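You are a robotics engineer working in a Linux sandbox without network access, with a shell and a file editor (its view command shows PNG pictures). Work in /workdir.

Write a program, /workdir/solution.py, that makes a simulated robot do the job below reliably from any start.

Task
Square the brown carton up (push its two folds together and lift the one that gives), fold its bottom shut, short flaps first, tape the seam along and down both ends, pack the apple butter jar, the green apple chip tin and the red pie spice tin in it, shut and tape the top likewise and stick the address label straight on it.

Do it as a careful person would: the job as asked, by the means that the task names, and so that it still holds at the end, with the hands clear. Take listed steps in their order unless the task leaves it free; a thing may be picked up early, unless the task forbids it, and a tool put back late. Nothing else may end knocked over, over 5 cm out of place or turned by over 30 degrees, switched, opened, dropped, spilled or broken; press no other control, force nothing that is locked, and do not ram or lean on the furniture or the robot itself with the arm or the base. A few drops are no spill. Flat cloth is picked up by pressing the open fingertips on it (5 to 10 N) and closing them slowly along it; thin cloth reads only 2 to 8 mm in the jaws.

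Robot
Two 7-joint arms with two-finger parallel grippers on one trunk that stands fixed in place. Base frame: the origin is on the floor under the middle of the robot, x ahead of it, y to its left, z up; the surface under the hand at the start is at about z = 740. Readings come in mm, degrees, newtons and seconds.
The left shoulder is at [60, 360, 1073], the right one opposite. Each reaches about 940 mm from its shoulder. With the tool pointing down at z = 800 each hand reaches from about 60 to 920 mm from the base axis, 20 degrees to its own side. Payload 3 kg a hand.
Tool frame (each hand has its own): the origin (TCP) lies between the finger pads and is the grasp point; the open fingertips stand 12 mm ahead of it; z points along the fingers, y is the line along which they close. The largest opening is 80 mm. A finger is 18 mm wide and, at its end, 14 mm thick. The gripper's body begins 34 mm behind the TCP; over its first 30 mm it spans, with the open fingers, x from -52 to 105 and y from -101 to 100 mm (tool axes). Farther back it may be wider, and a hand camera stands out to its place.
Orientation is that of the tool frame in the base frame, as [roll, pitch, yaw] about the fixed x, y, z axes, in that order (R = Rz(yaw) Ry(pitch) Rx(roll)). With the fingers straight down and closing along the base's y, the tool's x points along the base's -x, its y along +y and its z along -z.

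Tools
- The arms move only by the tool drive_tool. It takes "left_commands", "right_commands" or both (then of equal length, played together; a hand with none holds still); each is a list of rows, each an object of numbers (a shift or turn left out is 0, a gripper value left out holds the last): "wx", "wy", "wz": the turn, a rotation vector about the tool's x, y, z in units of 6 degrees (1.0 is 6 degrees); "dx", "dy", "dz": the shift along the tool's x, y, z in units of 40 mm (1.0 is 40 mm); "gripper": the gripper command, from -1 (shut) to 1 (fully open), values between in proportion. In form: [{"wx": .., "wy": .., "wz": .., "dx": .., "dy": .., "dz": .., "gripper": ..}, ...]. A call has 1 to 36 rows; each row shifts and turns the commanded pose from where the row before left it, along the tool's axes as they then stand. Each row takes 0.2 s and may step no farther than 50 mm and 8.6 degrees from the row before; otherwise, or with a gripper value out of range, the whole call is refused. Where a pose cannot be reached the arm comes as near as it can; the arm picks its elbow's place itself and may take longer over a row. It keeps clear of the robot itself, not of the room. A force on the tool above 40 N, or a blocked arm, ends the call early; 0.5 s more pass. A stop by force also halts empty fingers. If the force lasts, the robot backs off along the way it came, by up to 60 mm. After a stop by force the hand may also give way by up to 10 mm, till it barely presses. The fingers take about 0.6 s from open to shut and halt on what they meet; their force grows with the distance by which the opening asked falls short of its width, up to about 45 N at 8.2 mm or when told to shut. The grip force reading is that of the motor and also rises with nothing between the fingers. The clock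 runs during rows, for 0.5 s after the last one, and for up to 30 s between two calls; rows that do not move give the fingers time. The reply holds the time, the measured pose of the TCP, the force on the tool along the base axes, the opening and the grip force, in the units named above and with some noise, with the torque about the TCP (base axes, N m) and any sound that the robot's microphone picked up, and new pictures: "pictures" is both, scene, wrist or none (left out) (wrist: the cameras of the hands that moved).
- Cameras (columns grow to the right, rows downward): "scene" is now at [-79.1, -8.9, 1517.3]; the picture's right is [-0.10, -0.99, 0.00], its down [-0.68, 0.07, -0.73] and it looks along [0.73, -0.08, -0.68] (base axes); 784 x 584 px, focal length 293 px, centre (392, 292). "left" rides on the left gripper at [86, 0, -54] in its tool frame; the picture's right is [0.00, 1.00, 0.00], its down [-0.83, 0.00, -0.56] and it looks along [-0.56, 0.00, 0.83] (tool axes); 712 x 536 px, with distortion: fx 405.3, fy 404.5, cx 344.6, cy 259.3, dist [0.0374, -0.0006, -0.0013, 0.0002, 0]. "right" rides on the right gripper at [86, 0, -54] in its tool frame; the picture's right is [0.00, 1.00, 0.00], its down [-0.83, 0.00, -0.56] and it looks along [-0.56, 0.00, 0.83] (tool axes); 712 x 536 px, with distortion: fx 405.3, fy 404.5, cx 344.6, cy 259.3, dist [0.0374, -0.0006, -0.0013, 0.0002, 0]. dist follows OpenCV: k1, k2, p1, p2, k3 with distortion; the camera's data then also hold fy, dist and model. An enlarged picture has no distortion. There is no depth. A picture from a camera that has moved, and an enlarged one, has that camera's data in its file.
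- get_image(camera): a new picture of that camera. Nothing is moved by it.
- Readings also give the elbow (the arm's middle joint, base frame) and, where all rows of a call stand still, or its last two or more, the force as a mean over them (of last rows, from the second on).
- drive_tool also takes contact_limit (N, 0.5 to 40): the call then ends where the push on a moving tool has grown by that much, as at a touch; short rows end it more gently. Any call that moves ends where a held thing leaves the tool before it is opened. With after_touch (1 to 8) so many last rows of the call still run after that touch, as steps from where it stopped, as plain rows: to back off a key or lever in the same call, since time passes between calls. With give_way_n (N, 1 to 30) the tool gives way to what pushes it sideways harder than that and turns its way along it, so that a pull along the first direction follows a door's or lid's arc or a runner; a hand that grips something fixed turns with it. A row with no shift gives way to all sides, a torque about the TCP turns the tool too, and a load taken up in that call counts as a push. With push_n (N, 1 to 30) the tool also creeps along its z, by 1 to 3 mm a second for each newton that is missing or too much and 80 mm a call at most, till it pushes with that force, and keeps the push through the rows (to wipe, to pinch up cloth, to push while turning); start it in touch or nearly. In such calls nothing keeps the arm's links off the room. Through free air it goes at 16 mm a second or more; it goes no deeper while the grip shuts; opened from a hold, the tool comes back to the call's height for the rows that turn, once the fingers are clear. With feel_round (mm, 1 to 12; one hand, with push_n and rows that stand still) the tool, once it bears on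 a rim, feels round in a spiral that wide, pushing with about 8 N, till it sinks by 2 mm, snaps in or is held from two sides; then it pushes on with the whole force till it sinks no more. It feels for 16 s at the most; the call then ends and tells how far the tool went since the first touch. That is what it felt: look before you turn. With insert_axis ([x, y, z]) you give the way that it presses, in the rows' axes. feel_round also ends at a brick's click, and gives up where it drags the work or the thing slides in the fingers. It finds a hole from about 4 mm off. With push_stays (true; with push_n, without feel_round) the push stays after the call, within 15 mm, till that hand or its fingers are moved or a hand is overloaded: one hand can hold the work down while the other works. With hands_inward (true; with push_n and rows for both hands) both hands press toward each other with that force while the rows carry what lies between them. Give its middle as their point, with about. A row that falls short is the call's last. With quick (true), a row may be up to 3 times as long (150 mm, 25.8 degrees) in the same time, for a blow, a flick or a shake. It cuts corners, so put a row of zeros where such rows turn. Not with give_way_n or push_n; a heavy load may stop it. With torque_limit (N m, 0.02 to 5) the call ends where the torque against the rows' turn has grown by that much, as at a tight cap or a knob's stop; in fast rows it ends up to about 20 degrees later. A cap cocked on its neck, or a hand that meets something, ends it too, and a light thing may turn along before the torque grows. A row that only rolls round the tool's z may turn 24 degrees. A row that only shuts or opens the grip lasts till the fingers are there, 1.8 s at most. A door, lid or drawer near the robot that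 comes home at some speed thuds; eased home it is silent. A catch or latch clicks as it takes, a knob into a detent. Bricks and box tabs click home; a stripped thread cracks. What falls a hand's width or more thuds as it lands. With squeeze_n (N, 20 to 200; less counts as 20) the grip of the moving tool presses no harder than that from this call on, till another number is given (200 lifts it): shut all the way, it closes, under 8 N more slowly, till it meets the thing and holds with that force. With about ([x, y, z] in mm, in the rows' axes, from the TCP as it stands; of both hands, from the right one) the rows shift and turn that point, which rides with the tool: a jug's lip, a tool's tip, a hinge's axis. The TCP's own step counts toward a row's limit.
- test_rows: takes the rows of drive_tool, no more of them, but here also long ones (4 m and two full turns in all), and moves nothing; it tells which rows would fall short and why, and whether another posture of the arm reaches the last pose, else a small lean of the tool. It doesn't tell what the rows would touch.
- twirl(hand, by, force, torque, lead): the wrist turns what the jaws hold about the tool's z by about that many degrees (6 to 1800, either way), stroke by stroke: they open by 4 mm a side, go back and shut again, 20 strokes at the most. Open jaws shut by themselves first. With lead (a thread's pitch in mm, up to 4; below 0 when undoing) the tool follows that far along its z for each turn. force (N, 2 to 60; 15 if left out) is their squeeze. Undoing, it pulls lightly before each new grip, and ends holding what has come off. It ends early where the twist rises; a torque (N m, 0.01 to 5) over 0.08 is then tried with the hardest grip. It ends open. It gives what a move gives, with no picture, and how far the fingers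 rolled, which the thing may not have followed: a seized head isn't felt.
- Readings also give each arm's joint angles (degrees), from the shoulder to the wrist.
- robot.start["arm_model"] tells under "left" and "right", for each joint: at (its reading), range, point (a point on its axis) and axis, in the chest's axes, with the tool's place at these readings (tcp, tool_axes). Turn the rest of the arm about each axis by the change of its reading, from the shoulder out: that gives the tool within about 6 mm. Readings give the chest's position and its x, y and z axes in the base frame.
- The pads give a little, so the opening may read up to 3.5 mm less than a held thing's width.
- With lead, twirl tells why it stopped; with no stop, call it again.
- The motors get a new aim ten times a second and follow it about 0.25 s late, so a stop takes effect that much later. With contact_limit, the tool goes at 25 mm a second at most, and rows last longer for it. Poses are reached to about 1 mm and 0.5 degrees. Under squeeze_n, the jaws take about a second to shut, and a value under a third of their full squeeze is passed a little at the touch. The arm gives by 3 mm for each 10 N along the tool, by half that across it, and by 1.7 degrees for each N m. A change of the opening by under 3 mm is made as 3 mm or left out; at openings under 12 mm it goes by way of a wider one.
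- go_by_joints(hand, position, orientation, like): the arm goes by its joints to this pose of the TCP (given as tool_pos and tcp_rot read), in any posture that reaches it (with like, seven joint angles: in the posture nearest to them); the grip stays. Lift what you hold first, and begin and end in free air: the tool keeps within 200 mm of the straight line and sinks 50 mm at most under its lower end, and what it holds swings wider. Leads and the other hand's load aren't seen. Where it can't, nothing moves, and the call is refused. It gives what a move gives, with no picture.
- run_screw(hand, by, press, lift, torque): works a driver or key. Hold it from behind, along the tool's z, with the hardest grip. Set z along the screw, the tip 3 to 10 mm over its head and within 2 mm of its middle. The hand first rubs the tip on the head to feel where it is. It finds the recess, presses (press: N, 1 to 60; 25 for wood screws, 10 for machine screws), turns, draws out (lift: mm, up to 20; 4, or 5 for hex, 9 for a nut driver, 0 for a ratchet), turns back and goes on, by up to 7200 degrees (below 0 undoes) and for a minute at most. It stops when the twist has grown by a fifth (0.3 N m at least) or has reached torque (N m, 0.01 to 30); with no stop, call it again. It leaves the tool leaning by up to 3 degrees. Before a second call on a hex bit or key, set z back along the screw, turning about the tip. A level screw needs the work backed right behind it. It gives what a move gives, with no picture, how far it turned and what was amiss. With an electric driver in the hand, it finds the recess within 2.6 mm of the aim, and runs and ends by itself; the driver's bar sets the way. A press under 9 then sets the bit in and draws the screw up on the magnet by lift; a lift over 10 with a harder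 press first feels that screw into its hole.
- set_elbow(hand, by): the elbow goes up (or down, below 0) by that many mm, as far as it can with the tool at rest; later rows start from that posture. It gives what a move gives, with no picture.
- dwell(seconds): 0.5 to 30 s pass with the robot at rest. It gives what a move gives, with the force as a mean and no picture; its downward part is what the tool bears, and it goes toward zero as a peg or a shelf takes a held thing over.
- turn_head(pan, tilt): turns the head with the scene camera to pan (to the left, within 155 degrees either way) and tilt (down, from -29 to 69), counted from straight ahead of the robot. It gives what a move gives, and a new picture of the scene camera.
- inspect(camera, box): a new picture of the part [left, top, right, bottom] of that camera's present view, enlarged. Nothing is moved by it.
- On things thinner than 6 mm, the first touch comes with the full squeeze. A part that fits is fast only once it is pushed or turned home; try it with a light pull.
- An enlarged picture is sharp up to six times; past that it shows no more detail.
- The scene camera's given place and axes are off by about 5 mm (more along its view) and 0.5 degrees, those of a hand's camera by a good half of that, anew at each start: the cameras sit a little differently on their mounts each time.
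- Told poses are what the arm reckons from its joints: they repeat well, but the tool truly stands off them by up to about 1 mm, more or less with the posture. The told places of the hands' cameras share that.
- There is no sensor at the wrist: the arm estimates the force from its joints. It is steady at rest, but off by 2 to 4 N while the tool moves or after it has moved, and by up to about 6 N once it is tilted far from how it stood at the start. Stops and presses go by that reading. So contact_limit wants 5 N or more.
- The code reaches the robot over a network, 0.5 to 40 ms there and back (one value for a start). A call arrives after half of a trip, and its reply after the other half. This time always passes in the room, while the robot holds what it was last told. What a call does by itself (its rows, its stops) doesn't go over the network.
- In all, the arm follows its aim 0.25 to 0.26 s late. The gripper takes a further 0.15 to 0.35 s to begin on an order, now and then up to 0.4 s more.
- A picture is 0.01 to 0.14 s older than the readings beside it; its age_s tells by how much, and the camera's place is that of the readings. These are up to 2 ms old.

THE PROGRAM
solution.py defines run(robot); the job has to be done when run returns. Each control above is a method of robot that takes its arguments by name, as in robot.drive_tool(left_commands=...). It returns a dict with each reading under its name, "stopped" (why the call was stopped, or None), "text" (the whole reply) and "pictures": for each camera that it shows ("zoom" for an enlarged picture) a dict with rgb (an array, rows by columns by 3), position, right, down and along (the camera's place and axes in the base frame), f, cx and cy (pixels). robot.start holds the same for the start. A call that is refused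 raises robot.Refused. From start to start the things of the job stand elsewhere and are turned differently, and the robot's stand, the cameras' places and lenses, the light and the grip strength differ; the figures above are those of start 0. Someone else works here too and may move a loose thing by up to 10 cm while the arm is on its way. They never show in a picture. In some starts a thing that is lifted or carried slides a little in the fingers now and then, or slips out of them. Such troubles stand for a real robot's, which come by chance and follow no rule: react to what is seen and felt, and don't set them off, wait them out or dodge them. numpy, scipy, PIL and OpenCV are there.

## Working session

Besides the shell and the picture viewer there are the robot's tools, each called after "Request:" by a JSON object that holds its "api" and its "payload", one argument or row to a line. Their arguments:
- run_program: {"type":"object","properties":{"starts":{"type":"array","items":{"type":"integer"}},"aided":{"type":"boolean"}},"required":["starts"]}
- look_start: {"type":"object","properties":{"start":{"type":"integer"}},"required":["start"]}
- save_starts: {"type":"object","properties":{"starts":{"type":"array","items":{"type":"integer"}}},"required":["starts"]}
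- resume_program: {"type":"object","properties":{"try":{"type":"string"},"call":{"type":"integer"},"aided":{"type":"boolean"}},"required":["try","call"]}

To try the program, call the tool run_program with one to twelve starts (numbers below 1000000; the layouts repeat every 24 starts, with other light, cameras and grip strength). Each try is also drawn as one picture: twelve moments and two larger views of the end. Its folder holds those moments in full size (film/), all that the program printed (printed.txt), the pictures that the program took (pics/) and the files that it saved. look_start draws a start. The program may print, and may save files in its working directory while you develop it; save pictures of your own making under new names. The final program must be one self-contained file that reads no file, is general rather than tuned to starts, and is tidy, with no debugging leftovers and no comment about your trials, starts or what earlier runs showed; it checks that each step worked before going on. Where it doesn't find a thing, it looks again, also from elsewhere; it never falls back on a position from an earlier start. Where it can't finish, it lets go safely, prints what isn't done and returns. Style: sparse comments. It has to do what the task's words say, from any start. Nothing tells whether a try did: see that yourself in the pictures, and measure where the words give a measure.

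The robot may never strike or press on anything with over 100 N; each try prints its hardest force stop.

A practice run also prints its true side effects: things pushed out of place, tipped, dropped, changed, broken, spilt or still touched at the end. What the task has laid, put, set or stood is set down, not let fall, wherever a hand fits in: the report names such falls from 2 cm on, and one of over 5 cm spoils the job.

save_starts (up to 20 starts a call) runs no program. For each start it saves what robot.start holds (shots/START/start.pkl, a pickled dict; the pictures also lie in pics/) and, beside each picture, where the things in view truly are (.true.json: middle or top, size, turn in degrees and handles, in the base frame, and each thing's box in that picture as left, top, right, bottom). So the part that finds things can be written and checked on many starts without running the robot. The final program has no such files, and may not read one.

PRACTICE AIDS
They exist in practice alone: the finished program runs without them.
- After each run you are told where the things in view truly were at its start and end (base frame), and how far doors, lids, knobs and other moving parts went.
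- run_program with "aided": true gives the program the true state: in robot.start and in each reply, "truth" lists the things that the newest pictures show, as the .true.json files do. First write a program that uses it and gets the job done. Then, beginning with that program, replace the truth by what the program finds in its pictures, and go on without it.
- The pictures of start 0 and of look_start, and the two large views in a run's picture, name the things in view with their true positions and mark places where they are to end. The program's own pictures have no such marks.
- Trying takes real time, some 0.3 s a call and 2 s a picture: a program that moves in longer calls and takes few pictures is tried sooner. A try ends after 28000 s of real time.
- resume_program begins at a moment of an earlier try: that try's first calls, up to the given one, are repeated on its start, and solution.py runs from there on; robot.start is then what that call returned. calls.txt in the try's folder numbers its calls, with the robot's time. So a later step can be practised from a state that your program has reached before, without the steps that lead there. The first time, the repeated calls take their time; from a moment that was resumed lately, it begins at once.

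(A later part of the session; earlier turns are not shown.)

Request:
{"api": "run_program", "payload": {
  "starts": [56,71,54,29,31,35,37,38,40,41,42,45],
  "aided": true
}}

```text
start 56: the program ran to its end; ended at 380 s after 173 calls; force stops 0; side effects: none; picture: runs/078_start56/film.png
truly, at the start (base frame, mm): brown carton middle [676.0, 35.0, 742.0], turned -95.0 degrees; apple butter jar middle [713.0, 202.0, 773.0], turned -156.0 degrees; brown carton inside top [631.0, 39.0, 813.0], turned -95.0 degrees; green apple chip tin middle [920.0, 117.0, 775.0], turned 140.0 degrees; red pie spice tin middle [721.0, 314.0, 767.0], turned 102.0 degrees; address label middle [704.0, -289.0, 815.0], turned -91.0 degrees; label feeder middle [730.0, -290.0, 777.0], turned -91.0 degrees; brown carton back wall middle [664.0, -105.0, 751.0], turned to 178.0 degrees (shut 90.0, open 0.0); brown carton back top flap middle [750.0, -112.0, 751.0], turned to 0.0 degrees (shut 90.0, open 0.0); brown carton back bottom flap middle [578.0, -97.0, 751.0], turned to 0.0 degrees (shut 90.0, open 0.0); brown carton left bottom flap middle [596.0, 72.0, 748.0], turned to 0.0 degrees (shut 90.0, open 0.0); brown carton front bottom flap middle [590.0, 42.0, 742.0], turned to 0.0 degrees (shut 90.0, open 0.0); brown carton left wall middle [678.0, 65.0, 748.0], turned to 2.0 degrees (shut 90.0, open 0.0); brown carton front top flap middle [762.0, 27.0, 742.0], turned to 0.0 degrees (shut 90.0, open 0.0); brown carton left top flap middle [760.0, 58.0, 748.0], turned to 0.0 degrees (shut 90.0, open 0.0)
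truly, at the end (base frame, mm): brown carton middle [641.0, -83.0, 861.0], turned -4.0 degrees; apple butter jar middle [806.0, 410.0, 773.0], turned -156.0 degrees; brown carton inside top [646.0, -11.0, 906.0], turned -4.0 degrees; green apple chip tin middle [603.0, 415.0, 775.0], turned 110.0 degrees; red pie spice tin middle [705.0, 412.0, 767.0], turned 87.0 degrees; address label middle [704.0, -289.0, 815.0], turned -91.0 degrees; red tape gun middle [726.0, -476.0, 769.0], turned -2.0 degrees; label feeder middle [730.0, -290.0, 777.0], turned -91.0 degrees
truly, parts that move: brown carton back wall turns from 90 (shut) to 0 (open) degrees: 178 at the start, 45 to 178 on the way, 90.1 at the end; brown carton back top flap turns from 90 (shut) to 0 (open) degrees: 0 at the start, -0.1 to 2.8 on the way, 0.5 at the end; brown carton back bottom flap turns from 90 (shut) to 0 (open) degrees: 0 at the start, -15.2 to 90.3 on the way, 50.2 at the end; brown carton left bottom flap turns from 90 (shut) to 0 (open) degrees: 0 at the start, 0 to 113.1 on the way, 86.8 at the end; brown carton front bottom flap turns from 90 (shut) to 0 (open) degrees: 0 at the start, -0.1 to 88.8 on the way, 50.4 at the end; brown carton left wall turns from 90 (shut) to 0 (open) degrees: 2 at the start, 2 to 135 on the way, 89.9 at the end; brown carton front top flap turns from 90 (shut) to 0 (open) degrees: 0 at the start, 0 to 1.7 on the way, 1 at the end; brown carton left top flap turns from 90 (shut) to 0 (open) degrees: 0 at the start, 0 to 0 on the way, 0 at the end
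done to fold1, call 146
dropped at 0.5
call 173

start 71: the program ran to its end; ended at 393 s after 187 calls; force stops 0; side effects: none; picture: runs/078_start71/film.png
truly, at the start (base frame, mm): brown carton middle [709.0, 43.0, 742.0], turned -78.0 degrees; apple butter jar middle [865.0, 303.0, 773.0], turned 65.0 degrees; brown carton inside top [666.0, 34.0, 813.0], turned -78.0 degrees; green apple chip tin middle [765.0, 343.0, 775.0], turned -168.0 degrees; red pie spice tin middle [555.0, 189.0, 767.0], turned -149.0 degrees; address label middle [632.0, -300.0, 815.0], turned -89.0 degrees; label feeder middle [658.0, -300.0, 777.0], turned -89.0 degrees; brown carton back bottom flap middle [654.0, -112.0, 751.0], turned to 0.0 degrees (shut 90.0, open 0.0); brown carton back wall middle [739.0, -93.0, 751.0], turned to 178.0 degrees (shut 90.0, open 0.0); brown carton back top flap middle [823.0, -75.0, 751.0], turned to 0.0 degrees (shut 90.0, open 0.0); brown carton front bottom flap middle [625.0, 25.0, 742.0], turned to 0.0 degrees (shut 90.0, open 0.0); brown carton left bottom flap middle [622.0, 55.0, 748.0], turned to 0.0 degrees (shut 90.0, open 0.0); brown carton left wall middle [703.0, 73.0, 748.0], turned to 2.0 degrees (shut 90.0, open 0.0); brown carton front top flap middle [794.0, 62.0, 742.0], turned to 0.0 degrees (shut 90.0, open 0.0); brown carton left top flap middle [783.0, 90.0, 748.0], turned to 0.0 degrees (shut 90.0, open 0.0); red tape gun middle [770.0, -472.0, 769.0], turned 7.0 degrees
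truly, at the end (base frame, mm): brown carton middle [608.0, -58.0, 861.0], turned 1.0 degrees; apple butter jar middle [658.0, 399.0, 773.0], turned 109.0 degrees; brown carton inside top [607.0, 14.0, 906.0], turned 1.0 degrees; green apple chip tin middle [558.0, 399.0, 775.0], turned -168.0 degrees; red pie spice tin middle [557.0, 499.0, 767.0], turned 152.0 degrees; address label middle [632.0, -300.0, 815.0], turned -89.0 degrees; label feeder middle [658.0, -300.0, 777.0], turned -89.0 degrees; red tape gun middle [677.0, -557.0, 767.0], turned 2.0 degrees; brown carton back bottom flap middle [607.0, 58.0, 935.0], turned to 50.9 degrees (shut 90.0, open 0.0); brown carton back wall middle [607.0, 86.0, 861.0], turned to 90.2 degrees (shut 90.0, open 0.0)
truly, parts that move: brown carton back bottom flap turns from 90 (shut) to 0 (open) degrees: 0 at the start, -11.1 to 90 on the way, 50.9 at the end; brown carton back wall turns from 90 (shut) to 0 (open) degrees: 178 at the start, 45 to 178 on the way, 90.2 at the end; brown carton back top flap turns from 90 (shut) to 0 (open) degrees: 0 at the start, -0.1 to 2.9 on the way, 1.5 at the end; brown carton front bottom flap turns from 90 (shut) to 0 (open) degrees: 0 at the start, 0 to 89.8 on the way, 50.5 at the end; brown carton left bottom flap turns from 90 (shut) to 0 (open) degrees: 0 at the start, 0 to 111.2 on the way, 86.8 at the end; brown carton left wall turns from 90 (shut) to 0 (open) degrees: 2 at the start, 2 to 135 on the way, 89.8 at the end; brown carton front top flap turns from 90 (shut) to 0 (open) degrees: 0 at the start, -0.3 to 1.5 on the way, 0.6 at the end; brown carton left top flap turns from 90 (shut) to 0 (open) degrees: 0 at the start, 0 to 0 on the way, 0 at the end
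done to fold1, call 160
dropped at 1.0
call 187

start 54: the program ran to its end; ended at 375 s after 178 calls; force stops 0; side effects: none; picture: runs/078_start54/film.png
truly, at the start (base frame, mm): brown carton middle [648.0, 80.0, 742.0], turned -72.0 degrees; apple butter jar middle [591.0, 297.0, 773.0], turned 178.0 degrees; brown carton inside top [606.0, 66.0, 813.0], turned -72.0 degrees; green apple chip tin middle [807.0, 351.0, 775.0], turned -105.0 degrees; red pie spice tin middle [728.0, 383.0, 767.0], turned 83.0 degrees; address label middle [542.0, -258.0, 815.0], turned -107.0 degrees; brown carton back bottom flap middle [609.0, -80.0, 751.0], turned to 0.0 degrees (shut 90.0, open 0.0); label feeder middle [566.0, -266.0, 777.0], turned -107.0 degrees; brown carton back wall middle [691.0, -53.0, 751.0], turned to 178.0 degrees (shut 90.0, open 0.0); brown carton back top flap middle [774.0, -26.0, 751.0], turned to 0.0 degrees (shut 90.0, open 0.0); brown carton front bottom flap middle [566.0, 53.0, 742.0], turned to 0.0 degrees (shut 90.0, open 0.0); brown carton left bottom flap middle [560.0, 83.0, 748.0], turned to 0.0 degrees (shut 90.0, open 0.0); brown carton left wall middle [639.0, 108.0, 748.0], turned to 2.0 degrees (shut 90.0, open 0.0); brown carton front top flap middle [730.0, 107.0, 742.0], turned to 0.0 degrees (shut 90.0, open 0.0); brown carton left top flap middle [717.0, 134.0, 748.0], turned to 0.0 degrees (shut 90.0, open 0.0)
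truly, at the end (base frame, mm): brown carton middle [602.0, -64.0, 861.0], turned 0.0 degrees; apple butter jar middle [570.0, 547.0, 773.0], turned -122.0 degrees; brown carton inside top [602.0, 8.0, 906.0], turned 0.0 degrees; green apple chip tin middle [603.0, 447.0, 775.0], turned -104.0 degrees; red pie spice tin middle [509.0, 468.0, 767.0], turned 82.0 degrees; address label middle [541.0, -258.0, 815.0], turned -107.0 degrees; label feeder middle [566.0, -266.0, 777.0], turned -107.0 degrees; brown carton back bottom flap middle [602.0, 52.0, 935.0], turned to 50.8 degrees (shut 90.0, open 0.0); brown carton back wall middle [602.0, 80.0, 861.0], turned to 90.2 degrees (shut 90.0, open 0.0)
truly, parts that move: brown carton back bottom flap turns from 90 (shut) to 0 (open) degrees: 0 at the start, -14.9 to 90 on the way, 50.8 at the end; brown carton back wall turns from 90 (shut) to 0 (open) degrees: 178 at the start, 45 to 178 on the way, 90.2 at the end; brown carton back top flap turns from 90 (shut) to 0 (open) degrees: 0 at the start, 0 to 3.6 on the way, 1.3 at the end; brown carton front bottom flap turns from 90 (shut) to 0 (open) degrees: 0 at the start, -0.5 to 90 on the way, 50.3 at the end; brown carton left bottom flap turns from 90 (shut) to 0 (open) degrees: 0 at the start, 0 to 110 on the way, 86.8 at the end; brown carton left wall turns from 90 (shut) to 0 (open) degrees: 2 at the start, 2 to 135 on the way, 89.8 at the end; brown carton front top flap turns from 90 (shut) to 0 (open) degrees: 0 at the start, 0 to 1.5 on the way, 0.8 at the end; brown carton left top flap turns from 90 (shut) to 0 (open) degrees: 0 at the start, 0 to 0 on the way, 0 at the end
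Trying again: stopped in row 26 (left hand): the held thing left the tool; the commanded pose is now the measured one
Trying again: the red pie spice tin is not where it was
done to fold1, call 151
dropped at 1.33
call 178

start 29: the program ran to its end; ended at 434 s after 210 calls; force stops 0; side effects: none; picture: runs/078_start29/film.png
truly, at the start (base frame, mm): apple butter jar middle [683.0, 303.0, 773.0], turned 45.0 degrees; brown carton inside top [772.0, 41.0, 813.0], turned 172.0 degrees; green apple chip tin middle [787.0, 392.0, 775.0], turned -169.0 degrees; red pie spice tin middle [829.0, 176.0, 767.0], turned 45.0 degrees; address label middle [600.0, -240.0, 815.0], turned -90.0 degrees; label feeder middle [626.0, -240.0, 777.0], turned -90.0 degrees; red tape gun middle [729.0, -376.0, 769.0], turned 10.0 degrees; brown carton back top flap middle [616.0, -70.0, 751.0], turned to 0.0 degrees (shut 90.0, open 0.0); brown carton front top flap middle [754.0, -89.0, 742.0], turned to 0.0 degrees (shut 90.0, open 0.0); brown carton left top flap middle [785.0, -89.0, 748.0], turned to 0.0 degrees (shut 90.0, open 0.0); brown carton back wall middle [627.0, 15.0, 751.0], turned to 178.0 degrees (shut 90.0, open 0.0); brown carton left wall middle [796.0, -7.0, 748.0], turned to 2.0 degrees (shut 90.0, open 0.0)
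truly, at the end (base frame, mm): brown carton middle [608.0, -67.0, 861.0], turned 0.0 degrees; apple butter jar middle [658.0, 459.0, 773.0], turned 44.0 degrees; brown carton inside top [608.0, 5.0, 906.0], turned 0.0 degrees; green apple chip tin middle [557.0, 459.0, 775.0], turned -169.0 degrees; red pie spice tin middle [559.0, 555.0, 767.0], turned 0.0 degrees; address label middle [600.0, -240.0, 815.0], turned -90.0 degrees; label feeder middle [626.0, -240.0, 777.0], turned -90.0 degrees; brown carton back bottom flap middle [608.0, 49.0, 934.0], turned to 51.3 degrees (shut 90.0, open 0.0); brown carton back wall middle [608.0, 77.0, 861.0], turned to 90.2 degrees (shut 90.0, open 0.0)
truly, parts that move: brown carton back top flap turns from 90 (shut) to 0 (open) degrees: 0 at the start, 0 to 5.4 on the way, 1.3 at the end; brown carton front top flap turns from 90 (shut) to 0 (open) degrees: 0 at the start, 0 to 1.4 on the way, 0.9 at the end; brown carton left top flap turns from 90 (shut) to 0 (open) degrees: 0 at the start, 0 to 0 on the way, -0 at the end; brown carton back wall turns from 90 (shut) to 0 (open) degrees: 178 at the start, 45 to 178 on the way, 90.2 at the end; brown carton left wall turns from 90 (shut) to 0 (open) degrees: 2 at the start, 2 to 135 on the way, 89.8 at the end; brown carton right wall turns from 90 (shut) to 0 (open) degrees: 2 at the start, 2 to 91.8 on the way, 89.8 at the end; brown carton right top flap turns from 90 (shut) to 0 (open) degrees: -0 at the start, -0 to -0 on the way, 0 at the end; brown carton back bottom flap turns from 90 (shut) to 0 (open) degrees: 0 at the start, -15.3 to 89.9 on the way, 51.3 at the end
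Trying again: the apple butter jar is not where it was
done to fold1, call 173
dropped at 1.66
call 210

start 31: the program ran to its end; ended at 387 s after 180 calls; force stops 0; side effects: none; picture: runs/078_start31/film.png
truly, at the start (base frame, mm): brown carton middle [697.0, 163.0, 742.0], turned -79.0 degrees; apple butter jar middle [721.0, 321.0, 773.0], turned -121.0 degrees; brown carton inside top [653.0, 155.0, 813.0], turned -79.0 degrees; green apple chip tin middle [851.0, 395.0, 775.0], turned -156.0 degrees; red pie spice tin middle [554.0, 312.0, 767.0], turned -173.0 degrees; address label middle [579.0, -167.0, 815.0], turned -87.0 degrees; label feeder middle [605.0, -166.0, 777.0], turned -87.0 degrees; brown carton right bottom flap middle [647.0, -19.0, 744.0], turned to -0.0 degrees (shut 90.0, open 0.0); brown carton back bottom flap middle [638.0, 10.0, 751.0], turned to 0.0 degrees (shut 90.0, open 0.0); brown carton right wall middle [729.0, -4.0, 744.0], turned to 2.0 degrees (shut 90.0, open 0.0); brown carton back wall middle [723.0, 26.0, 751.0], turned to 178.0 degrees (shut 90.0, open 0.0); brown carton right top flap middle [810.0, 11.0, 744.0], turned to -0.0 degrees (shut 90.0, open 0.0); red tape gun middle [786.0, -342.0, 769.0], turned -1.0 degrees; brown carton back top flap middle [808.0, 42.0, 751.0], turned to 0.0 degrees (shut 90.0, open 0.0); brown carton left bottom flap middle [611.0, 178.0, 748.0], turned to 0.0 degrees (shut 90.0, open 0.0); brown carton front bottom flap middle [612.0, 147.0, 742.0], turned to 0.0 degrees (shut 90.0, open 0.0)
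truly, at the end (base frame, mm): brown carton middle [609.0, -43.0, 861.0], turned 0.0 degrees; apple butter jar middle [658.0, 538.0, 773.0], turned -121.0 degrees; brown carton inside top [609.0, 29.0, 906.0], turned 0.0 degrees; green apple chip tin middle [559.0, 537.0, 775.0], turned -155.0 degrees; red pie spice tin middle [559.0, 637.0, 767.0], turned 127.0 degrees; address label middle [579.0, -167.0, 815.0], turned -87.0 degrees; label feeder middle [605.0, -166.0, 777.0], turned -87.0 degrees; brown carton back bottom flap middle [609.0, 73.0, 935.0], turned to 50.9 degrees (shut 90.0, open 0.0); brown carton back wall middle [609.0, 101.0, 861.0], turned to 90.1 degrees (shut 90.0, open 0.0)
truly, parts that move: brown carton right bottom flap turns from 90 (shut) to 0 (open) degrees: -0 at the start, -0 to 111.4 on the way, 86.8 at the end; brown carton back bottom flap turns from 90 (shut) to 0 (open) degrees: 0 at the start, -14 to 90 on the way, 50.9 at the end; brown carton right wall turns from 90 (shut) to 0 (open) degrees: 2 at the start, 2 to 91.9 on the way, 89.9 at the end; brown carton back wall turns from 90 (shut) to 0 (open) degrees: 178 at the start, 45 to 178 on the way, 90.1 at the end; brown carton right top flap turns from 90 (shut) to 0 (open) degrees: -0 at the start, -0 to -0 on the way, -0 at the end; brown carton back top flap turns from 90 (shut) to 0 (open) degrees: 0 at the start, 0 to 6.8 on the way, 1.5 at the end; brown carton left bottom flap turns from 90 (shut) to 0 (open) degrees: 0 at the start, 0 to 113.2 on the way, 86.8 at the end; brown carton front bottom flap turns from 90 (shut) to 0 (open) degrees: 0 at the start, -0.4 to 89.5 on the way, 50.8 at the end
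done to fold1, call 153
dropped at 2.0
call 180

start 35: the program ran to its end; ended at 405 s after 189 calls; force stops 0; side effects: none; picture: runs/078_start35/film.png
truly, at the start (base frame, mm): brown carton middle [587.0, 50.0, 742.0], turned -84.0 degrees; apple butter jar middle [793.0, 208.0, 773.0], turned 122.0 degrees; brown carton inside top [543.0, 45.0, 813.0], turned -84.0 degrees; green apple chip tin middle [754.0, 305.0, 775.0], turned 105.0 degrees; red pie spice tin middle [669.0, 246.0, 767.0], turned -88.0 degrees; address label middle [593.0, -270.0, 815.0], turned -93.0 degrees; label feeder middle [619.0, -271.0, 777.0], turned -93.0 degrees; brown carton back bottom flap middle [516.0, -98.0, 751.0], turned to 0.0 degrees (shut 90.0, open 0.0); brown carton back wall middle [602.0, -89.0, 751.0], turned to 178.0 degrees (shut 90.0, open 0.0); brown carton back top flap middle [687.0, -81.0, 751.0], turned to 0.0 degrees (shut 90.0, open 0.0); brown carton front bottom flap middle [501.0, 41.0, 742.0], turned to 0.0 degrees (shut 90.0, open 0.0); brown carton left bottom flap middle [502.0, 71.0, 748.0], turned to 0.0 degrees (shut 90.0, open 0.0); brown carton left wall middle [584.0, 80.0, 748.0], turned to 2.0 degrees (shut 90.0, open 0.0); brown carton front top flap middle [673.0, 59.0, 742.0], turned to 0.0 degrees (shut 90.0, open 0.0); brown carton left top flap middle [666.0, 88.0, 748.0], turned to 0.0 degrees (shut 90.0, open 0.0); red tape gun middle [724.0, -464.0, 769.0], turned 13.0 degrees
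truly, at the end (base frame, mm): brown carton middle [608.0, -55.0, 861.0], turned 1.0 degrees; apple butter jar middle [607.0, 430.0, 773.0], turned 123.0 degrees; brown carton inside top [607.0, 17.0, 906.0], turned 1.0 degrees; green apple chip tin middle [506.0, 451.0, 775.0], turned 121.0 degrees; red pie spice tin middle [507.0, 550.0, 767.0], turned -148.0 degrees; address label middle [593.0, -270.0, 815.0], turned -93.0 degrees; label feeder middle [619.0, -271.0, 777.0], turned -93.0 degrees; brown carton back bottom flap middle [606.0, 61.0, 934.0], turned to 51.5 degrees (shut 90.0, open 0.0); brown carton back wall middle [606.0, 89.0, 861.0], turned to 90.2 degrees (shut 90.0, open 0.0)
truly, parts that move: brown carton back bottom flap turns from 90 (shut) to 0 (open) degrees: 0 at the start, -15.5 to 90.3 on the way, 51.5 at the end; brown carton back wall turns from 90 (shut) to 0 (open) degrees: 178 at the start, 45 to 178 on the way, 90.2 at the end; brown carton back top flap turns from 90 (shut) to 0 (open) degrees: 0 at the start, -0.2 to 9.2 on the way, 0.8 at the end; brown carton front bottom flap turns from 90 (shut) to 0 (open) degrees: 0 at the start, -0.3 to 90 on the way, 51.5 at the end; brown carton left bottom flap turns from 90 (shut) to 0 (open) degrees: 0 at the start, 0 to 111.3 on the way, 86.9 at the end; brown carton left wall turns from 90 (shut) to 0 (open) degrees: 2 at the start, 2 to 135 on the way, 89.8 at the end; brown carton front top flap turns from 90 (shut) to 0 (open) degrees: 0 at the start, 0 to 2.6 on the way, 0.7 at the end; brown carton left top flap turns from 90 (shut) to 0 (open) degrees: 0 at the start, 0 to 0 on the way, 0 at the end
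Trying again: the red pie spice tin is not where it was
done to fold1, call 162
dropped at 2.5
call 189

start 37: the program ran to its end; ended at 373 s after 173 calls; force stops 0; side effects: none; picture: runs/078_start37/film.png
truly, at the start (base frame, mm): brown carton middle [658.0, 21.0, 742.0], turned -103.0 degrees; apple butter jar middle [680.0, 214.0, 773.0], turned -89.0 degrees; brown carton inside top [615.0, 31.0, 813.0], turned -103.0 degrees; green apple chip tin middle [592.0, 303.0, 775.0], turned -70.0 degrees; red pie spice tin middle [771.0, 303.0, 767.0], turned -12.0 degrees; address label middle [627.0, -298.0, 815.0], turned -109.0 degrees; brown carton back bottom flap middle [543.0, -97.0, 751.0], turned to 0.0 degrees (shut 90.0, open 0.0); brown carton back wall middle [627.0, -116.0, 751.0], turned to 178.0 degrees (shut 90.0, open 0.0); brown carton front bottom flap middle [574.0, 40.0, 742.0], turned to 0.0 degrees (shut 90.0, open 0.0); brown carton back top flap middle [711.0, -135.0, 751.0], turned to 0.0 degrees (shut 90.0, open 0.0); brown carton left bottom flap middle [584.0, 68.0, 748.0], turned to 0.0 degrees (shut 90.0, open 0.0); label feeder middle [652.0, -307.0, 777.0], turned -109.0 degrees; brown carton left wall middle [665.0, 50.0, 748.0], turned to 2.0 degrees (shut 90.0, open 0.0); brown carton front top flap middle [742.0, 1.0, 742.0], turned to 0.0 degrees (shut 90.0, open 0.0); brown carton left top flap middle [745.0, 31.0, 748.0], turned to 0.0 degrees (shut 90.0, open 0.0)
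truly, at the end (base frame, mm): brown carton middle [609.0, -60.0, 861.0], turned 1.0 degrees; apple butter jar middle [758.0, 411.0, 773.0], turned -88.0 degrees; brown carton inside top [608.0, 11.0, 906.0], turned 1.0 degrees; green apple chip tin middle [558.0, 409.0, 775.0], turned -71.0 degrees; red pie spice tin middle [658.0, 411.0, 767.0], turned 33.0 degrees; address label middle [627.0, -298.0, 815.0], turned -109.0 degrees; label feeder middle [652.0, -307.0, 777.0], turned -109.0 degrees; brown carton back bottom flap middle [607.0, 55.0, 934.0], turned to 51.7 degrees (shut 90.0, open 0.0); brown carton back wall middle [606.0, 83.0, 861.0], turned to 90.1 degrees (shut 90.0, open 0.0)
truly, parts that move: brown carton back bottom flap turns from 90 (shut) to 0 (open) degrees: 0 at the start, -14.7 to 90.2 on the way, 51.7 at the end; brown carton back wall turns from 90 (shut) to 0 (open) degrees: 178 at the start, 45 to 178 on the way, 90.1 at the end; brown carton front bottom flap turns from 90 (shut) to 0 (open) degrees: 0 at the start, -0.2 to 90 on the way, 51.7 at the end; brown carton back top flap turns from 90 (shut) to 0 (open) degrees: 0 at the start, -0.1 to 4.8 on the way, 1.5 at the end; brown carton left bottom flap turns from 90 (shut) to 0 (open) degrees: 0 at the start, 0 to 113 on the way, 86.9 at the end; brown carton left wall turns from 90 (shut) to 0 (open) degrees: 2 at the start, 2 to 135 on the way, 89.9 at the end; brown carton front top flap turns from 90 (shut) to 0 (open) degrees: 0 at the start, 0 to 1.8 on the way, 0.8 at the end; brown carton left top flap turns from 90 (shut) to 0 (open) degrees: 0 at the start, 0 to 0 on the way, 0 at the end
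done to fold1, call 145
dropped at 3.0
call 173

start 38: the program crashed; ended at 358 s after 163 calls; force stops 0; side effects: parcel back bottom is still touched; parcel front bottom is still touched; parcel gun is still touched; picture: runs/078_start38/film.png
truly, at the start (base frame, mm): brown carton middle [629.0, 117.0, 742.0], turned -88.0 degrees; apple butter jar middle [591.0, 453.0, 773.0], turned -112.0 degrees; brown carton inside top [585.0, 115.0, 813.0], turned -88.0 degrees; green apple chip tin middle [558.0, 290.0, 775.0], turned -75.0 degrees; red pie spice tin middle [730.0, 287.0, 767.0], turned 134.0 degrees; address label middle [541.0, -214.0, 815.0], turned -95.0 degrees; brown carton back bottom flap middle [548.0, -26.0, 751.0], turned to 0.0 degrees (shut 90.0, open 0.0); brown carton right bottom flap middle [553.0, -56.0, 744.0], turned to -0.0 degrees (shut 90.0, open 0.0); label feeder middle [567.0, -217.0, 777.0], turned -95.0 degrees; brown carton back wall middle [634.0, -23.0, 751.0], turned to 178.0 degrees (shut 90.0, open 0.0); brown carton front bottom flap middle [543.0, 114.0, 742.0], turned to 0.0 degrees (shut 90.0, open 0.0); brown carton left bottom flap middle [546.0, 144.0, 748.0], turned to 0.0 degrees (shut 90.0, open 0.0); brown carton back top flap middle [720.0, -20.0, 751.0], turned to 0.0 degrees (shut 90.0, open 0.0); brown carton left wall middle [628.0, 147.0, 748.0], turned to 2.0 degrees (shut 90.0, open 0.0); brown carton front top flap middle [716.0, 120.0, 742.0], turned to 0.0 degrees (shut 90.0, open 0.0); brown carton left top flap middle [711.0, 150.0, 748.0], turned to 0.0 degrees (shut 90.0, open 0.0)
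truly, at the end (base frame, mm): brown carton middle [612.0, -58.0, 861.0], turned 2.0 degrees; apple butter jar middle [606.0, 489.0, 773.0], turned -127.0 degrees; brown carton inside top [611.0, 13.0, 906.0], turned 2.0 degrees; green apple chip tin middle [506.0, 509.0, 775.0], turned -75.0 degrees; red pie spice tin middle [567.0, 588.0, 767.0], turned 149.0 degrees; address label middle [541.0, -214.0, 815.0], turned -95.0 degrees; brown carton left bottom flap middle [544.0, 12.0, 908.0], turned to 89.7 degrees (shut 90.0, open 0.0); red tape gun middle [687.0, 13.0, 1122.0], turned 3.0 degrees; brown carton left wall middle [509.0, 11.0, 861.0], turned to 89.9 degrees (shut 90.0, open 0.0); brown carton front bottom flap middle [611.0, -23.0, 913.0], turned to 89.3 degrees (shut 90.0, open 0.0); brown carton back bottom flap middle [610.0, 50.0, 912.0], turned to 89.8 degrees (shut 90.0, open 0.0); brown carton back wall middle [609.0, 85.0, 861.0], turned to 90.1 degrees (shut 90.0, open 0.0); brown carton right bottom flap middle [677.0, 15.0, 908.0], turned to 89.7 degrees (shut 90.0, open 0.0); brown carton left top flap middle [509.0, 11.0, 779.0], turned to 0.0 degrees (shut 90.0, open 0.0); brown carton front top flap middle [612.0, -58.0, 775.0], turned to 0.7 degrees (shut 90.0, open 0.0); brown carton back top flap middle [609.0, 84.0, 775.0], turned to 1.5 degrees (shut 90.0, open 0.0)
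truly, parts that move: brown carton back bottom flap turns from 90 (shut) to 0 (open) degrees: 0 at the start, -15.1 to 89.8 on the way, 89.8 at the end; brown carton right bottom flap turns from 90 (shut) to 0 (open) degrees: -0 at the start, -0 to 111.1 on the way, 89.7 at the end; brown carton back wall turns from 90 (shut) to 0 (open) degrees: 178 at the start, 45 to 178 on the way, 90.1 at the end; brown carton front bottom flap turns from 90 (shut) to 0 (open) degrees: 0 at the start, -0.2 to 89.3 on the way, 89.3 at the end; brown carton left bottom flap turns from 90 (shut) to 0 (open) degrees: 0 at the start, 0 to 110.7 on the way, 89.7 at the end; brown carton back top flap turns from 90 (shut) to 0 (open) degrees: 0 at the start, 0 to 9.1 on the way, 1.5 at the end; brown carton left wall turns from 90 (shut) to 0 (open) degrees: 2 at the start, 2 to 135 on the way, 89.9 at the end; brown carton front top flap turns from 90 (shut) to 0 (open) degrees: 0 at the start, 0 to 2.9 on the way, 0.7 at the end
done to fold1, call 146
Traceback (most recent call last):
  File "solution.py", line 2065, in run
    drop_gun(job)
    ~~~~~~~~^^^^^
  File "solution.py", line 2057, in drop_gun
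    arms.go('right', way[:k + 1] + [between(way[k], way[k + 1], w - k)], step=25, turn=6)
    ~~~~~~~^^^^^^^^^^^^^^^^^^^^^^^^^^^^^^^^^^^^^^^^^^^^^^^^^^^^^^^^^^^^^^^^^^^^^^^^^^^^^^
  File "solution.py", line 668, in go
    return self.move(**{hand: way}, jaws=None if jaws is None else {hand: jaws}, **options)
           ~~~~~~~~~^^^^^^^^^^^^^^^^^^^^^^^^^^^^^^^^^^^^^^^^^^^^^^^^^^^^^^^^^^^^^^^^^^^^^^^
  File "solution.py", line 655, in move
    raise OutOfReach('a pose was out of reach')
<run_path>.OutOfReach: a pose was out of reach

start 40: the program crashed; ended at 382 s after 171 calls; force stops 0; side effects: parcel back bottom is still touched; parcel front bottom is still touched; parcel gun is still touched; picture: runs/078_start40/film.png
truly, at the start (base frame, mm): brown carton middle [711.0, 101.0, 742.0], turned -84.0 degrees; apple butter jar middle [846.0, 228.0, 773.0], turned -155.0 degrees; brown carton inside top [667.0, 97.0, 813.0], turned -84.0 degrees; green apple chip tin middle [938.0, 204.0, 775.0], turned -84.0 degrees; red pie spice tin middle [683.0, 299.0, 767.0], turned -57.0 degrees; address label middle [699.0, -250.0, 815.0], turned -91.0 degrees; label feeder middle [725.0, -251.0, 777.0], turned -91.0 degrees; brown carton back bottom flap middle [641.0, -47.0, 751.0], turned to 0.0 degrees (shut 90.0, open 0.0); brown carton back wall middle [727.0, -38.0, 751.0], turned to 178.0 degrees (shut 90.0, open 0.0); brown carton left bottom flap middle [626.0, 123.0, 748.0], turned to 0.0 degrees (shut 90.0, open 0.0); brown carton back top flap middle [812.0, -28.0, 751.0], turned to 0.0 degrees (shut 90.0, open 0.0); brown carton front bottom flap middle [626.0, 92.0, 742.0], turned to 0.0 degrees (shut 90.0, open 0.0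); brown carton left wall middle [708.0, 131.0, 748.0], turned to 2.0 degrees (shut 90.0, open 0.0)
truly, at the end (base frame, mm): brown carton middle [645.0, -90.0, 861.0], turned -4.0 degrees; apple butter jar middle [746.0, 529.0, 773.0], turned -140.0 degrees; brown carton inside top [650.0, -19.0, 906.0], turned -4.0 degrees; green apple chip tin middle [604.0, 453.0, 775.0], turned -145.0 degrees; red pie spice tin middle [706.0, 450.0, 767.0], turned -12.0 degrees; address label middle [699.0, -250.0, 815.0], turned -91.0 degrees; brown carton left bottom flap middle [584.0, -14.0, 908.0], turned to 89.7 degrees (shut 90.0, open 0.0); red tape gun middle [726.0, -21.0, 1125.0], turned 5.0 degrees; brown carton left wall middle [549.0, -11.0, 861.0], turned to 89.9 degrees (shut 90.0, open 0.0); brown carton front bottom flap middle [647.0, -55.0, 912.0], turned to 89.5 degrees (shut 90.0, open 0.0); brown carton back bottom flap middle [653.0, 17.0, 912.0], turned to 89.9 degrees (shut 90.0, open 0.0); brown carton back wall middle [655.0, 53.0, 861.0], turned to 90.1 degrees (shut 90.0, open 0.0); brown carton right bottom flap middle [716.0, -24.0, 908.0], turned to 89.7 degrees (shut 90.0, open 0.0); brown carton left top flap middle [549.0, -11.0, 779.0], turned to 0.0 degrees (shut 90.0, open 0.0); brown carton front top flap middle [645.0, -90.0, 775.0], turned to 0.8 degrees (shut 90.0, open 0.0); brown carton right wall middle [752.0, -26.0, 861.0], turned to 89.9 degrees (shut 90.0, open 0.0)
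truly, parts that move: brown carton back bottom flap turns from 90 (shut) to 0 (open) degrees: 0 at the start, -15.3 to 89.9 on the way, 89.9 at the end; brown carton back wall turns from 90 (shut) to 0 (open) degrees: 178 at the start, 45 to 178 on the way, 90.1 at the end; brown carton left bottom flap turns from 90 (shut) to 0 (open) degrees: 0 at the start, 0 to 111.2 on the way, 89.7 at the end; brown carton back top flap turns from 90 (shut) to 0 (open) degrees: 0 at the start, -0.1 to 3.2 on the way, 1 at the end; brown carton front bottom flap turns from 90 (shut) to 0 (open) degrees: 0 at the start, -0.1 to 89.5 on the way, 89.5 at the end; brown carton left wall turns from 90 (shut) to 0 (open) degrees: 2 at the start, 2 to 135 on the way, 89.9 at the end; brown carton right bottom flap turns from 90 (shut) to 0 (open) degrees: -0 at the start, -0 to 111.2 on the way, 89.7 at the end; brown carton left top flap turns from 90 (shut) to 0 (open) degrees: 0 at the start, 0 to 0 on the way, 0 at the end
done to fold1, call 154
Traceback (most recent call last):
  File "solution.py", line 2065, in run
    drop_gun(job)
    ~~~~~~~~^^^^^
  File "solution.py", line 2057, in drop_gun
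    arms.go('right', way[:k + 1] + [between(way[k], way[k + 1], w - k)], step=25, turn=6)
    ~~~~~~~^^^^^^^^^^^^^^^^^^^^^^^^^^^^^^^^^^^^^^^^^^^^^^^^^^^^^^^^^^^^^^^^^^^^^^^^^^^^^^
  File "solution.py", line 668, in go
    return self.move(**{hand: way}, jaws=None if jaws is None else {hand: jaws}, **options)
           ~~~~~~~~~^^^^^^^^^^^^^^^^^^^^^^^^^^^^^^^^^^^^^^^^^^^^^^^^^^^^^^^^^^^^^^^^^^^^^^^
  File "solution.py", line 655, in move
    raise OutOfReach('a pose was out of reach')
<run_path>.OutOfReach: a pose was out of reach

start 41: the program ran to its end; ended at 372 s after 172 calls; force stops 0; side effects: none; picture: runs/078_start41/film.png
truly, at the start (base frame, mm): brown carton middle [636.0, -3.0, 742.0], turned -76.0 degrees; apple butter jar middle [648.0, 185.0, 773.0], turned -136.0 degrees; brown carton inside top [593.0, -13.0, 813.0], turned -76.0 degrees; green apple chip tin middle [756.0, 235.0, 775.0], turned 78.0 degrees; red pie spice tin middle [729.0, 315.0, 767.0], turned 129.0 degrees; address label middle [574.0, -333.0, 815.0], turned -79.0 degrees; label feeder middle [600.0, -328.0, 777.0], turned -79.0 degrees; brown carton back bottom flap middle [586.0, -159.0, 751.0], turned to 0.0 degrees (shut 90.0, open 0.0); brown carton back wall middle [669.0, -139.0, 751.0], turned to 178.0 degrees (shut 90.0, open 0.0); brown carton left wall middle [629.0, 27.0, 748.0], turned to 2.0 degrees (shut 90.0, open 0.0); brown carton back top flap middle [753.0, -118.0, 751.0], turned to 0.0 degrees (shut 90.0, open 0.0); brown carton left top flap middle [709.0, 46.0, 748.0], turned to 0.0 degrees (shut 90.0, open 0.0); brown carton left bottom flap middle [549.0, 7.0, 748.0], turned to 0.0 degrees (shut 90.0, open 0.0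); brown carton front top flap middle [720.0, 18.0, 742.0], turned to 0.0 degrees (shut 90.0, open 0.0); brown carton front bottom flap middle [553.0, -23.0, 742.0], turned to 0.0 degrees (shut 90.0, open 0.0); red tape gun middle [713.0, -513.0, 769.0], turned 7.0 degrees
truly, at the end (base frame, mm): brown carton middle [614.0, -61.0, 861.0], turned 0.0 degrees; apple butter jar middle [660.0, 380.0, 773.0], turned -136.0 degrees; brown carton inside top [614.0, 11.0, 906.0], turned 0.0 degrees; green apple chip tin middle [557.0, 382.0, 775.0], turned 108.0 degrees; red pie spice tin middle [558.0, 482.0, 767.0], turned 69.0 degrees; address label middle [574.0, -333.0, 815.0], turned -79.0 degrees; label feeder middle [599.0, -328.0, 777.0], turned -79.0 degrees; brown carton back bottom flap middle [615.0, 55.0, 934.0], turned to 51.5 degrees (shut 90.0, open 0.0); brown carton back wall middle [615.0, 83.0, 861.0], turned to 90.1 degrees (shut 90.0, open 0.0)
truly, parts that move: brown carton back bottom flap turns from 90 (shut) to 0 (open) degrees: 0 at the start, -10.5 to 90 on the way, 51.5 at the end; brown carton back wall turns from 90 (shut) to 0 (open) degrees: 178 at the start, 45 to 178 on the way, 90.1 at the end; brown carton left wall turns from 90 (shut) to 0 (open) degrees: 2 at the start, 2 to 135 on the way, 89.9 at the end; brown carton back top flap turns from 90 (shut) to 0 (open) degrees: 0 at the start, 0 to 3.2 on the way, 1.4 at the end; brown carton left top flap turns from 90 (shut) to 0 (open) degrees: 0 at the start, 0 to 0 on the way, -0 at the end; brown carton left bottom flap turns from 90 (shut) to 0 (open) degrees: 0 at the start, 0 to 112.7 on the way, 86.8 at the end; brown carton front top flap turns from 90 (shut) to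 0 (open) degrees: 0 at the start, 0 to 1.8 on the way, 0.5 at the end; brown carton front bottom flap turns from 90 (shut) to 0 (open) degrees: 0 at the start, -0.3 to 89.9 on the way, 51.1 at the end
done to fold1, call 145
dropped at 1.85
call 172

start 42: the program ran to its end; ended at 376 s after 173 calls; force stops 0; side effects: none; picture: runs/078_start42/film.png
truly, at the start (base frame, mm): brown carton middle [653.0, 60.0, 742.0], turned -101.0 degrees; apple butter jar middle [633.0, 248.0, 773.0], turned 1.0 degrees; brown carton inside top [609.0, 69.0, 813.0], turned -101.0 degrees; green apple chip tin middle [718.0, 233.0, 775.0], turned -60.0 degrees; red pie spice tin middle [753.0, 317.0, 767.0], turned 108.0 degrees; address label middle [566.0, -320.0, 815.0], turned -101.0 degrees; brown carton back bottom flap middle [542.0, -61.0, 751.0], turned to 0.0 degrees (shut 90.0, open 0.0); brown carton back wall middle [627.0, -77.0, 751.0], turned to 178.0 degrees (shut 90.0, open 0.0); label feeder middle [592.0, -325.0, 777.0], turned -101.0 degrees; brown carton back top flap middle [712.0, -93.0, 751.0], turned to 0.0 degrees (shut 90.0, open 0.0); brown carton left bottom flap middle [578.0, 105.0, 748.0], turned to 0.0 degrees (shut 90.0, open 0.0); brown carton front bottom flap middle [568.0, 77.0, 742.0], turned to 0.0 degrees (shut 90.0, open 0.0); brown carton left wall middle [659.0, 90.0, 748.0], turned to 2.0 degrees (shut 90.0, open 0.0); brown carton front top flap middle [738.0, 44.0, 742.0], turned to 0.0 degrees (shut 90.0, open 0.0); brown carton left top flap middle [740.0, 75.0, 748.0], turned to 0.0 degrees (shut 90.0, open 0.0)
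truly, at the end (base frame, mm): brown carton middle [613.0, -66.0, 861.0], turned -1.0 degrees; apple butter jar middle [626.0, 384.0, 773.0], turned 1.0 degrees; brown carton inside top [615.0, 6.0, 906.0], turned -1.0 degrees; green apple chip tin middle [526.0, 384.0, 775.0], turned -75.0 degrees; red pie spice tin middle [507.0, 484.0, 767.0], turned 63.0 degrees; address label middle [566.0, -320.0, 815.0], turned -101.0 degrees; label feeder middle [591.0, -325.0, 777.0], turned -101.0 degrees; brown carton back bottom flap middle [617.0, 50.0, 934.0], turned to 51.3 degrees (shut 90.0, open 0.0); red tape gun middle [768.0, -285.0, 767.0], turned 146.0 degrees; brown carton back wall middle [617.0, 78.0, 861.0], turned to 90.2 degrees (shut 90.0, open 0.0)
truly, parts that move: brown carton back bottom flap turns from 90 (shut) to 0 (open) degrees: 0 at the start, -11.6 to 90 on the way, 51.3 at the end; brown carton back wall turns from 90 (shut) to 0 (open) degrees: 178 at the start, 45 to 178 on the way, 90.2 at the end; brown carton back top flap turns from 90 (shut) to 0 (open) degrees: 0 at the start, 0 to 5.6 on the way, 1.3 at the end; brown carton left bottom flap turns from 90 (shut) to 0 (open) degrees: 0 at the start, 0 to 111.9 on the way, 86.9 at the end; brown carton front bottom flap turns from 90 (shut) to 0 (open) degrees: 0 at the start, -1.4 to 89.6 on the way, 51.3 at the end; brown carton left wall turns from 90 (shut) to 0 (open) degrees: 2 at the start, 2 to 135 on the way, 89.8 at the end; brown carton front top flap turns from 90 (shut) to 0 (open) degrees: 0 at the start, 0 to 2.2 on the way, 0.8 at the end; brown carton left top flap turns from 90 (shut) to 0 (open) degrees: 0 at the start, 0 to 0 on the way, 0 at the end
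done to fold1, call 146
dropped at 2.2
call 173

start 45: the program crashed; ended at 358 s after 161 calls; force stops 0; side effects: parcel back bottom is still touched; parcel front bottom is still touched; parcel gun is still touched; picture: runs/078_start45/film.png
truly, at the start (base frame, mm): brown carton middle [723.0, 56.0, 742.0], turned -106.0 degrees; apple butter jar middle [641.0, 225.0, 773.0], turned 57.0 degrees; brown carton inside top [680.0, 69.0, 813.0], turned -106.0 degrees; green apple chip tin middle [636.0, 363.0, 775.0], turned -135.0 degrees; red pie spice tin middle [826.0, 273.0, 767.0], turned 46.0 degrees; address label middle [706.0, -255.0, 815.0], turned -115.0 degrees; label feeder middle [729.0, -266.0, 777.0], turned -115.0 degrees; brown carton back wall middle [683.0, -78.0, 751.0], turned to 178.0 degrees (shut 90.0, open 0.0); brown carton back bottom flap middle [600.0, -54.0, 751.0], turned to 0.0 degrees (shut 90.0, open 0.0); brown carton back top flap middle [766.0, -103.0, 751.0], turned to 0.0 degrees (shut 90.0, open 0.0); brown carton left bottom flap middle [652.0, 108.0, 748.0], turned to 0.0 degrees (shut 90.0, open 0.0); brown carton front bottom flap middle [640.0, 80.0, 742.0], turned to 0.0 degrees (shut 90.0, open 0.0); brown carton front top flap middle [805.0, 32.0, 742.0], turned to 0.0 degrees (shut 90.0, open 0.0); brown carton left wall middle [731.0, 85.0, 748.0], turned to 2.0 degrees (shut 90.0, open 0.0); brown carton left top flap middle [810.0, 62.0, 748.0], turned to 0.0 degrees (shut 90.0, open 0.0)
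truly, at the end (base frame, mm): brown carton middle [634.0, -80.0, 861.0], turned -4.0 degrees; apple butter jar middle [806.0, 453.0, 773.0], turned 57.0 degrees; brown carton inside top [639.0, -9.0, 906.0], turned -4.0 degrees; green apple chip tin middle [606.0, 452.0, 775.0], turned -135.0 degrees; red pie spice tin middle [707.0, 455.0, 767.0], turned 91.0 degrees; address label middle [706.0, -255.0, 815.0], turned -115.0 degrees; brown carton left bottom flap middle [573.0, -4.0, 908.0], turned to 89.9 degrees (shut 90.0, open 0.0); red tape gun middle [716.0, -14.0, 1122.0], turned -4.0 degrees; brown carton left wall middle [538.0, -1.0, 861.0], turned to 89.9 degrees (shut 90.0, open 0.0); brown carton front bottom flap middle [637.0, -45.0, 912.0], turned to 90.2 degrees (shut 90.0, open 0.0); brown carton back bottom flap middle [642.0, 28.0, 912.0], turned to 90.2 degrees (shut 90.0, open 0.0); brown carton back wall middle [644.0, 63.0, 861.0], turned to 90.1 degrees (shut 90.0, open 0.0); brown carton right bottom flap middle [705.0, -13.0, 908.0], turned to 89.9 degrees (shut 90.0, open 0.0); brown carton left top flap middle [538.0, -1.0, 779.0], turned to 0.0 degrees (shut 90.0, open 0.0); brown carton front top flap middle [634.0, -79.0, 775.0], turned to 1.1 degrees (shut 90.0, open 0.0); brown carton back top flap middle [644.0, 63.0, 775.0], turned to 0.6 degrees (shut 90.0, open 0.0)
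truly, parts that move: brown carton back wall turns from 90 (shut) to 0 (open) degrees: 178 at the start, 45 to 178 on the way, 90.1 at the end; brown carton back bottom flap turns from 90 (shut) to 0 (open) degrees: 0 at the start, -16.1 to 90.2 on the way, 90.2 at the end; brown carton back top flap turns from 90 (shut) to 0 (open) degrees: 0 at the start, 0 to 6.2 on the way, 0.6 at the end; brown carton left bottom flap turns from 90 (shut) to 0 (open) degrees: 0 at the start, 0 to 110.6 on the way, 89.9 at the end; brown carton front bottom flap turns from 90 (shut) to 0 (open) degrees: 0 at the start, 0 to 90.2 on the way, 90.2 at the end; brown carton front top flap turns from 90 (shut) to 0 (open) degrees: 0 at the start, 0 to 2.4 on the way, 1.1 at the end; brown carton left wall turns from 90 (shut) to 0 (open) degrees: 2 at the start, 2 to 135 on the way, 89.9 at the end; brown carton left top flap turns from 90 (shut) to 0 (open) degrees: 0 at the start, 0 to 0 on the way, 0 at the end
done to fold1, call 144
Traceback (most recent call last):
  File "solution.py", line 2065, in run
    drop_gun(job)
    ~~~~~~~~^^^^^
  File "solution.py", line 2057, in drop_gun
    arms.go('right', way[:k + 1] + [between(way[k], way[k + 1], w - k)], step=25, turn=6)
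    ~~~~~~~^^^^^^^^^^^^^^^^^^^^^^^^^^^^^^^^^^^^^^^^^^^^^^^^^^^^^^^^^^^^^^^^^^^^^^^^^^^^^^
  File "solution.py", line 668, in go
    return self.move(**{hand: way}, jaws=None if jaws is None else {hand: jaws}, **options)
           ~~~~~~~~~^^^^^^^^^^^^^^^^^^^^^^^^^^^^^^^^^^^^^^^^^^^^^^^^^^^^^^^^^^^^^^^^^^^^^^^
  File "solution.py", line 655, in move
    raise OutOfReach('a pose was out of reach')
<run_path>.OutOfReach: a pose was out of reach
```

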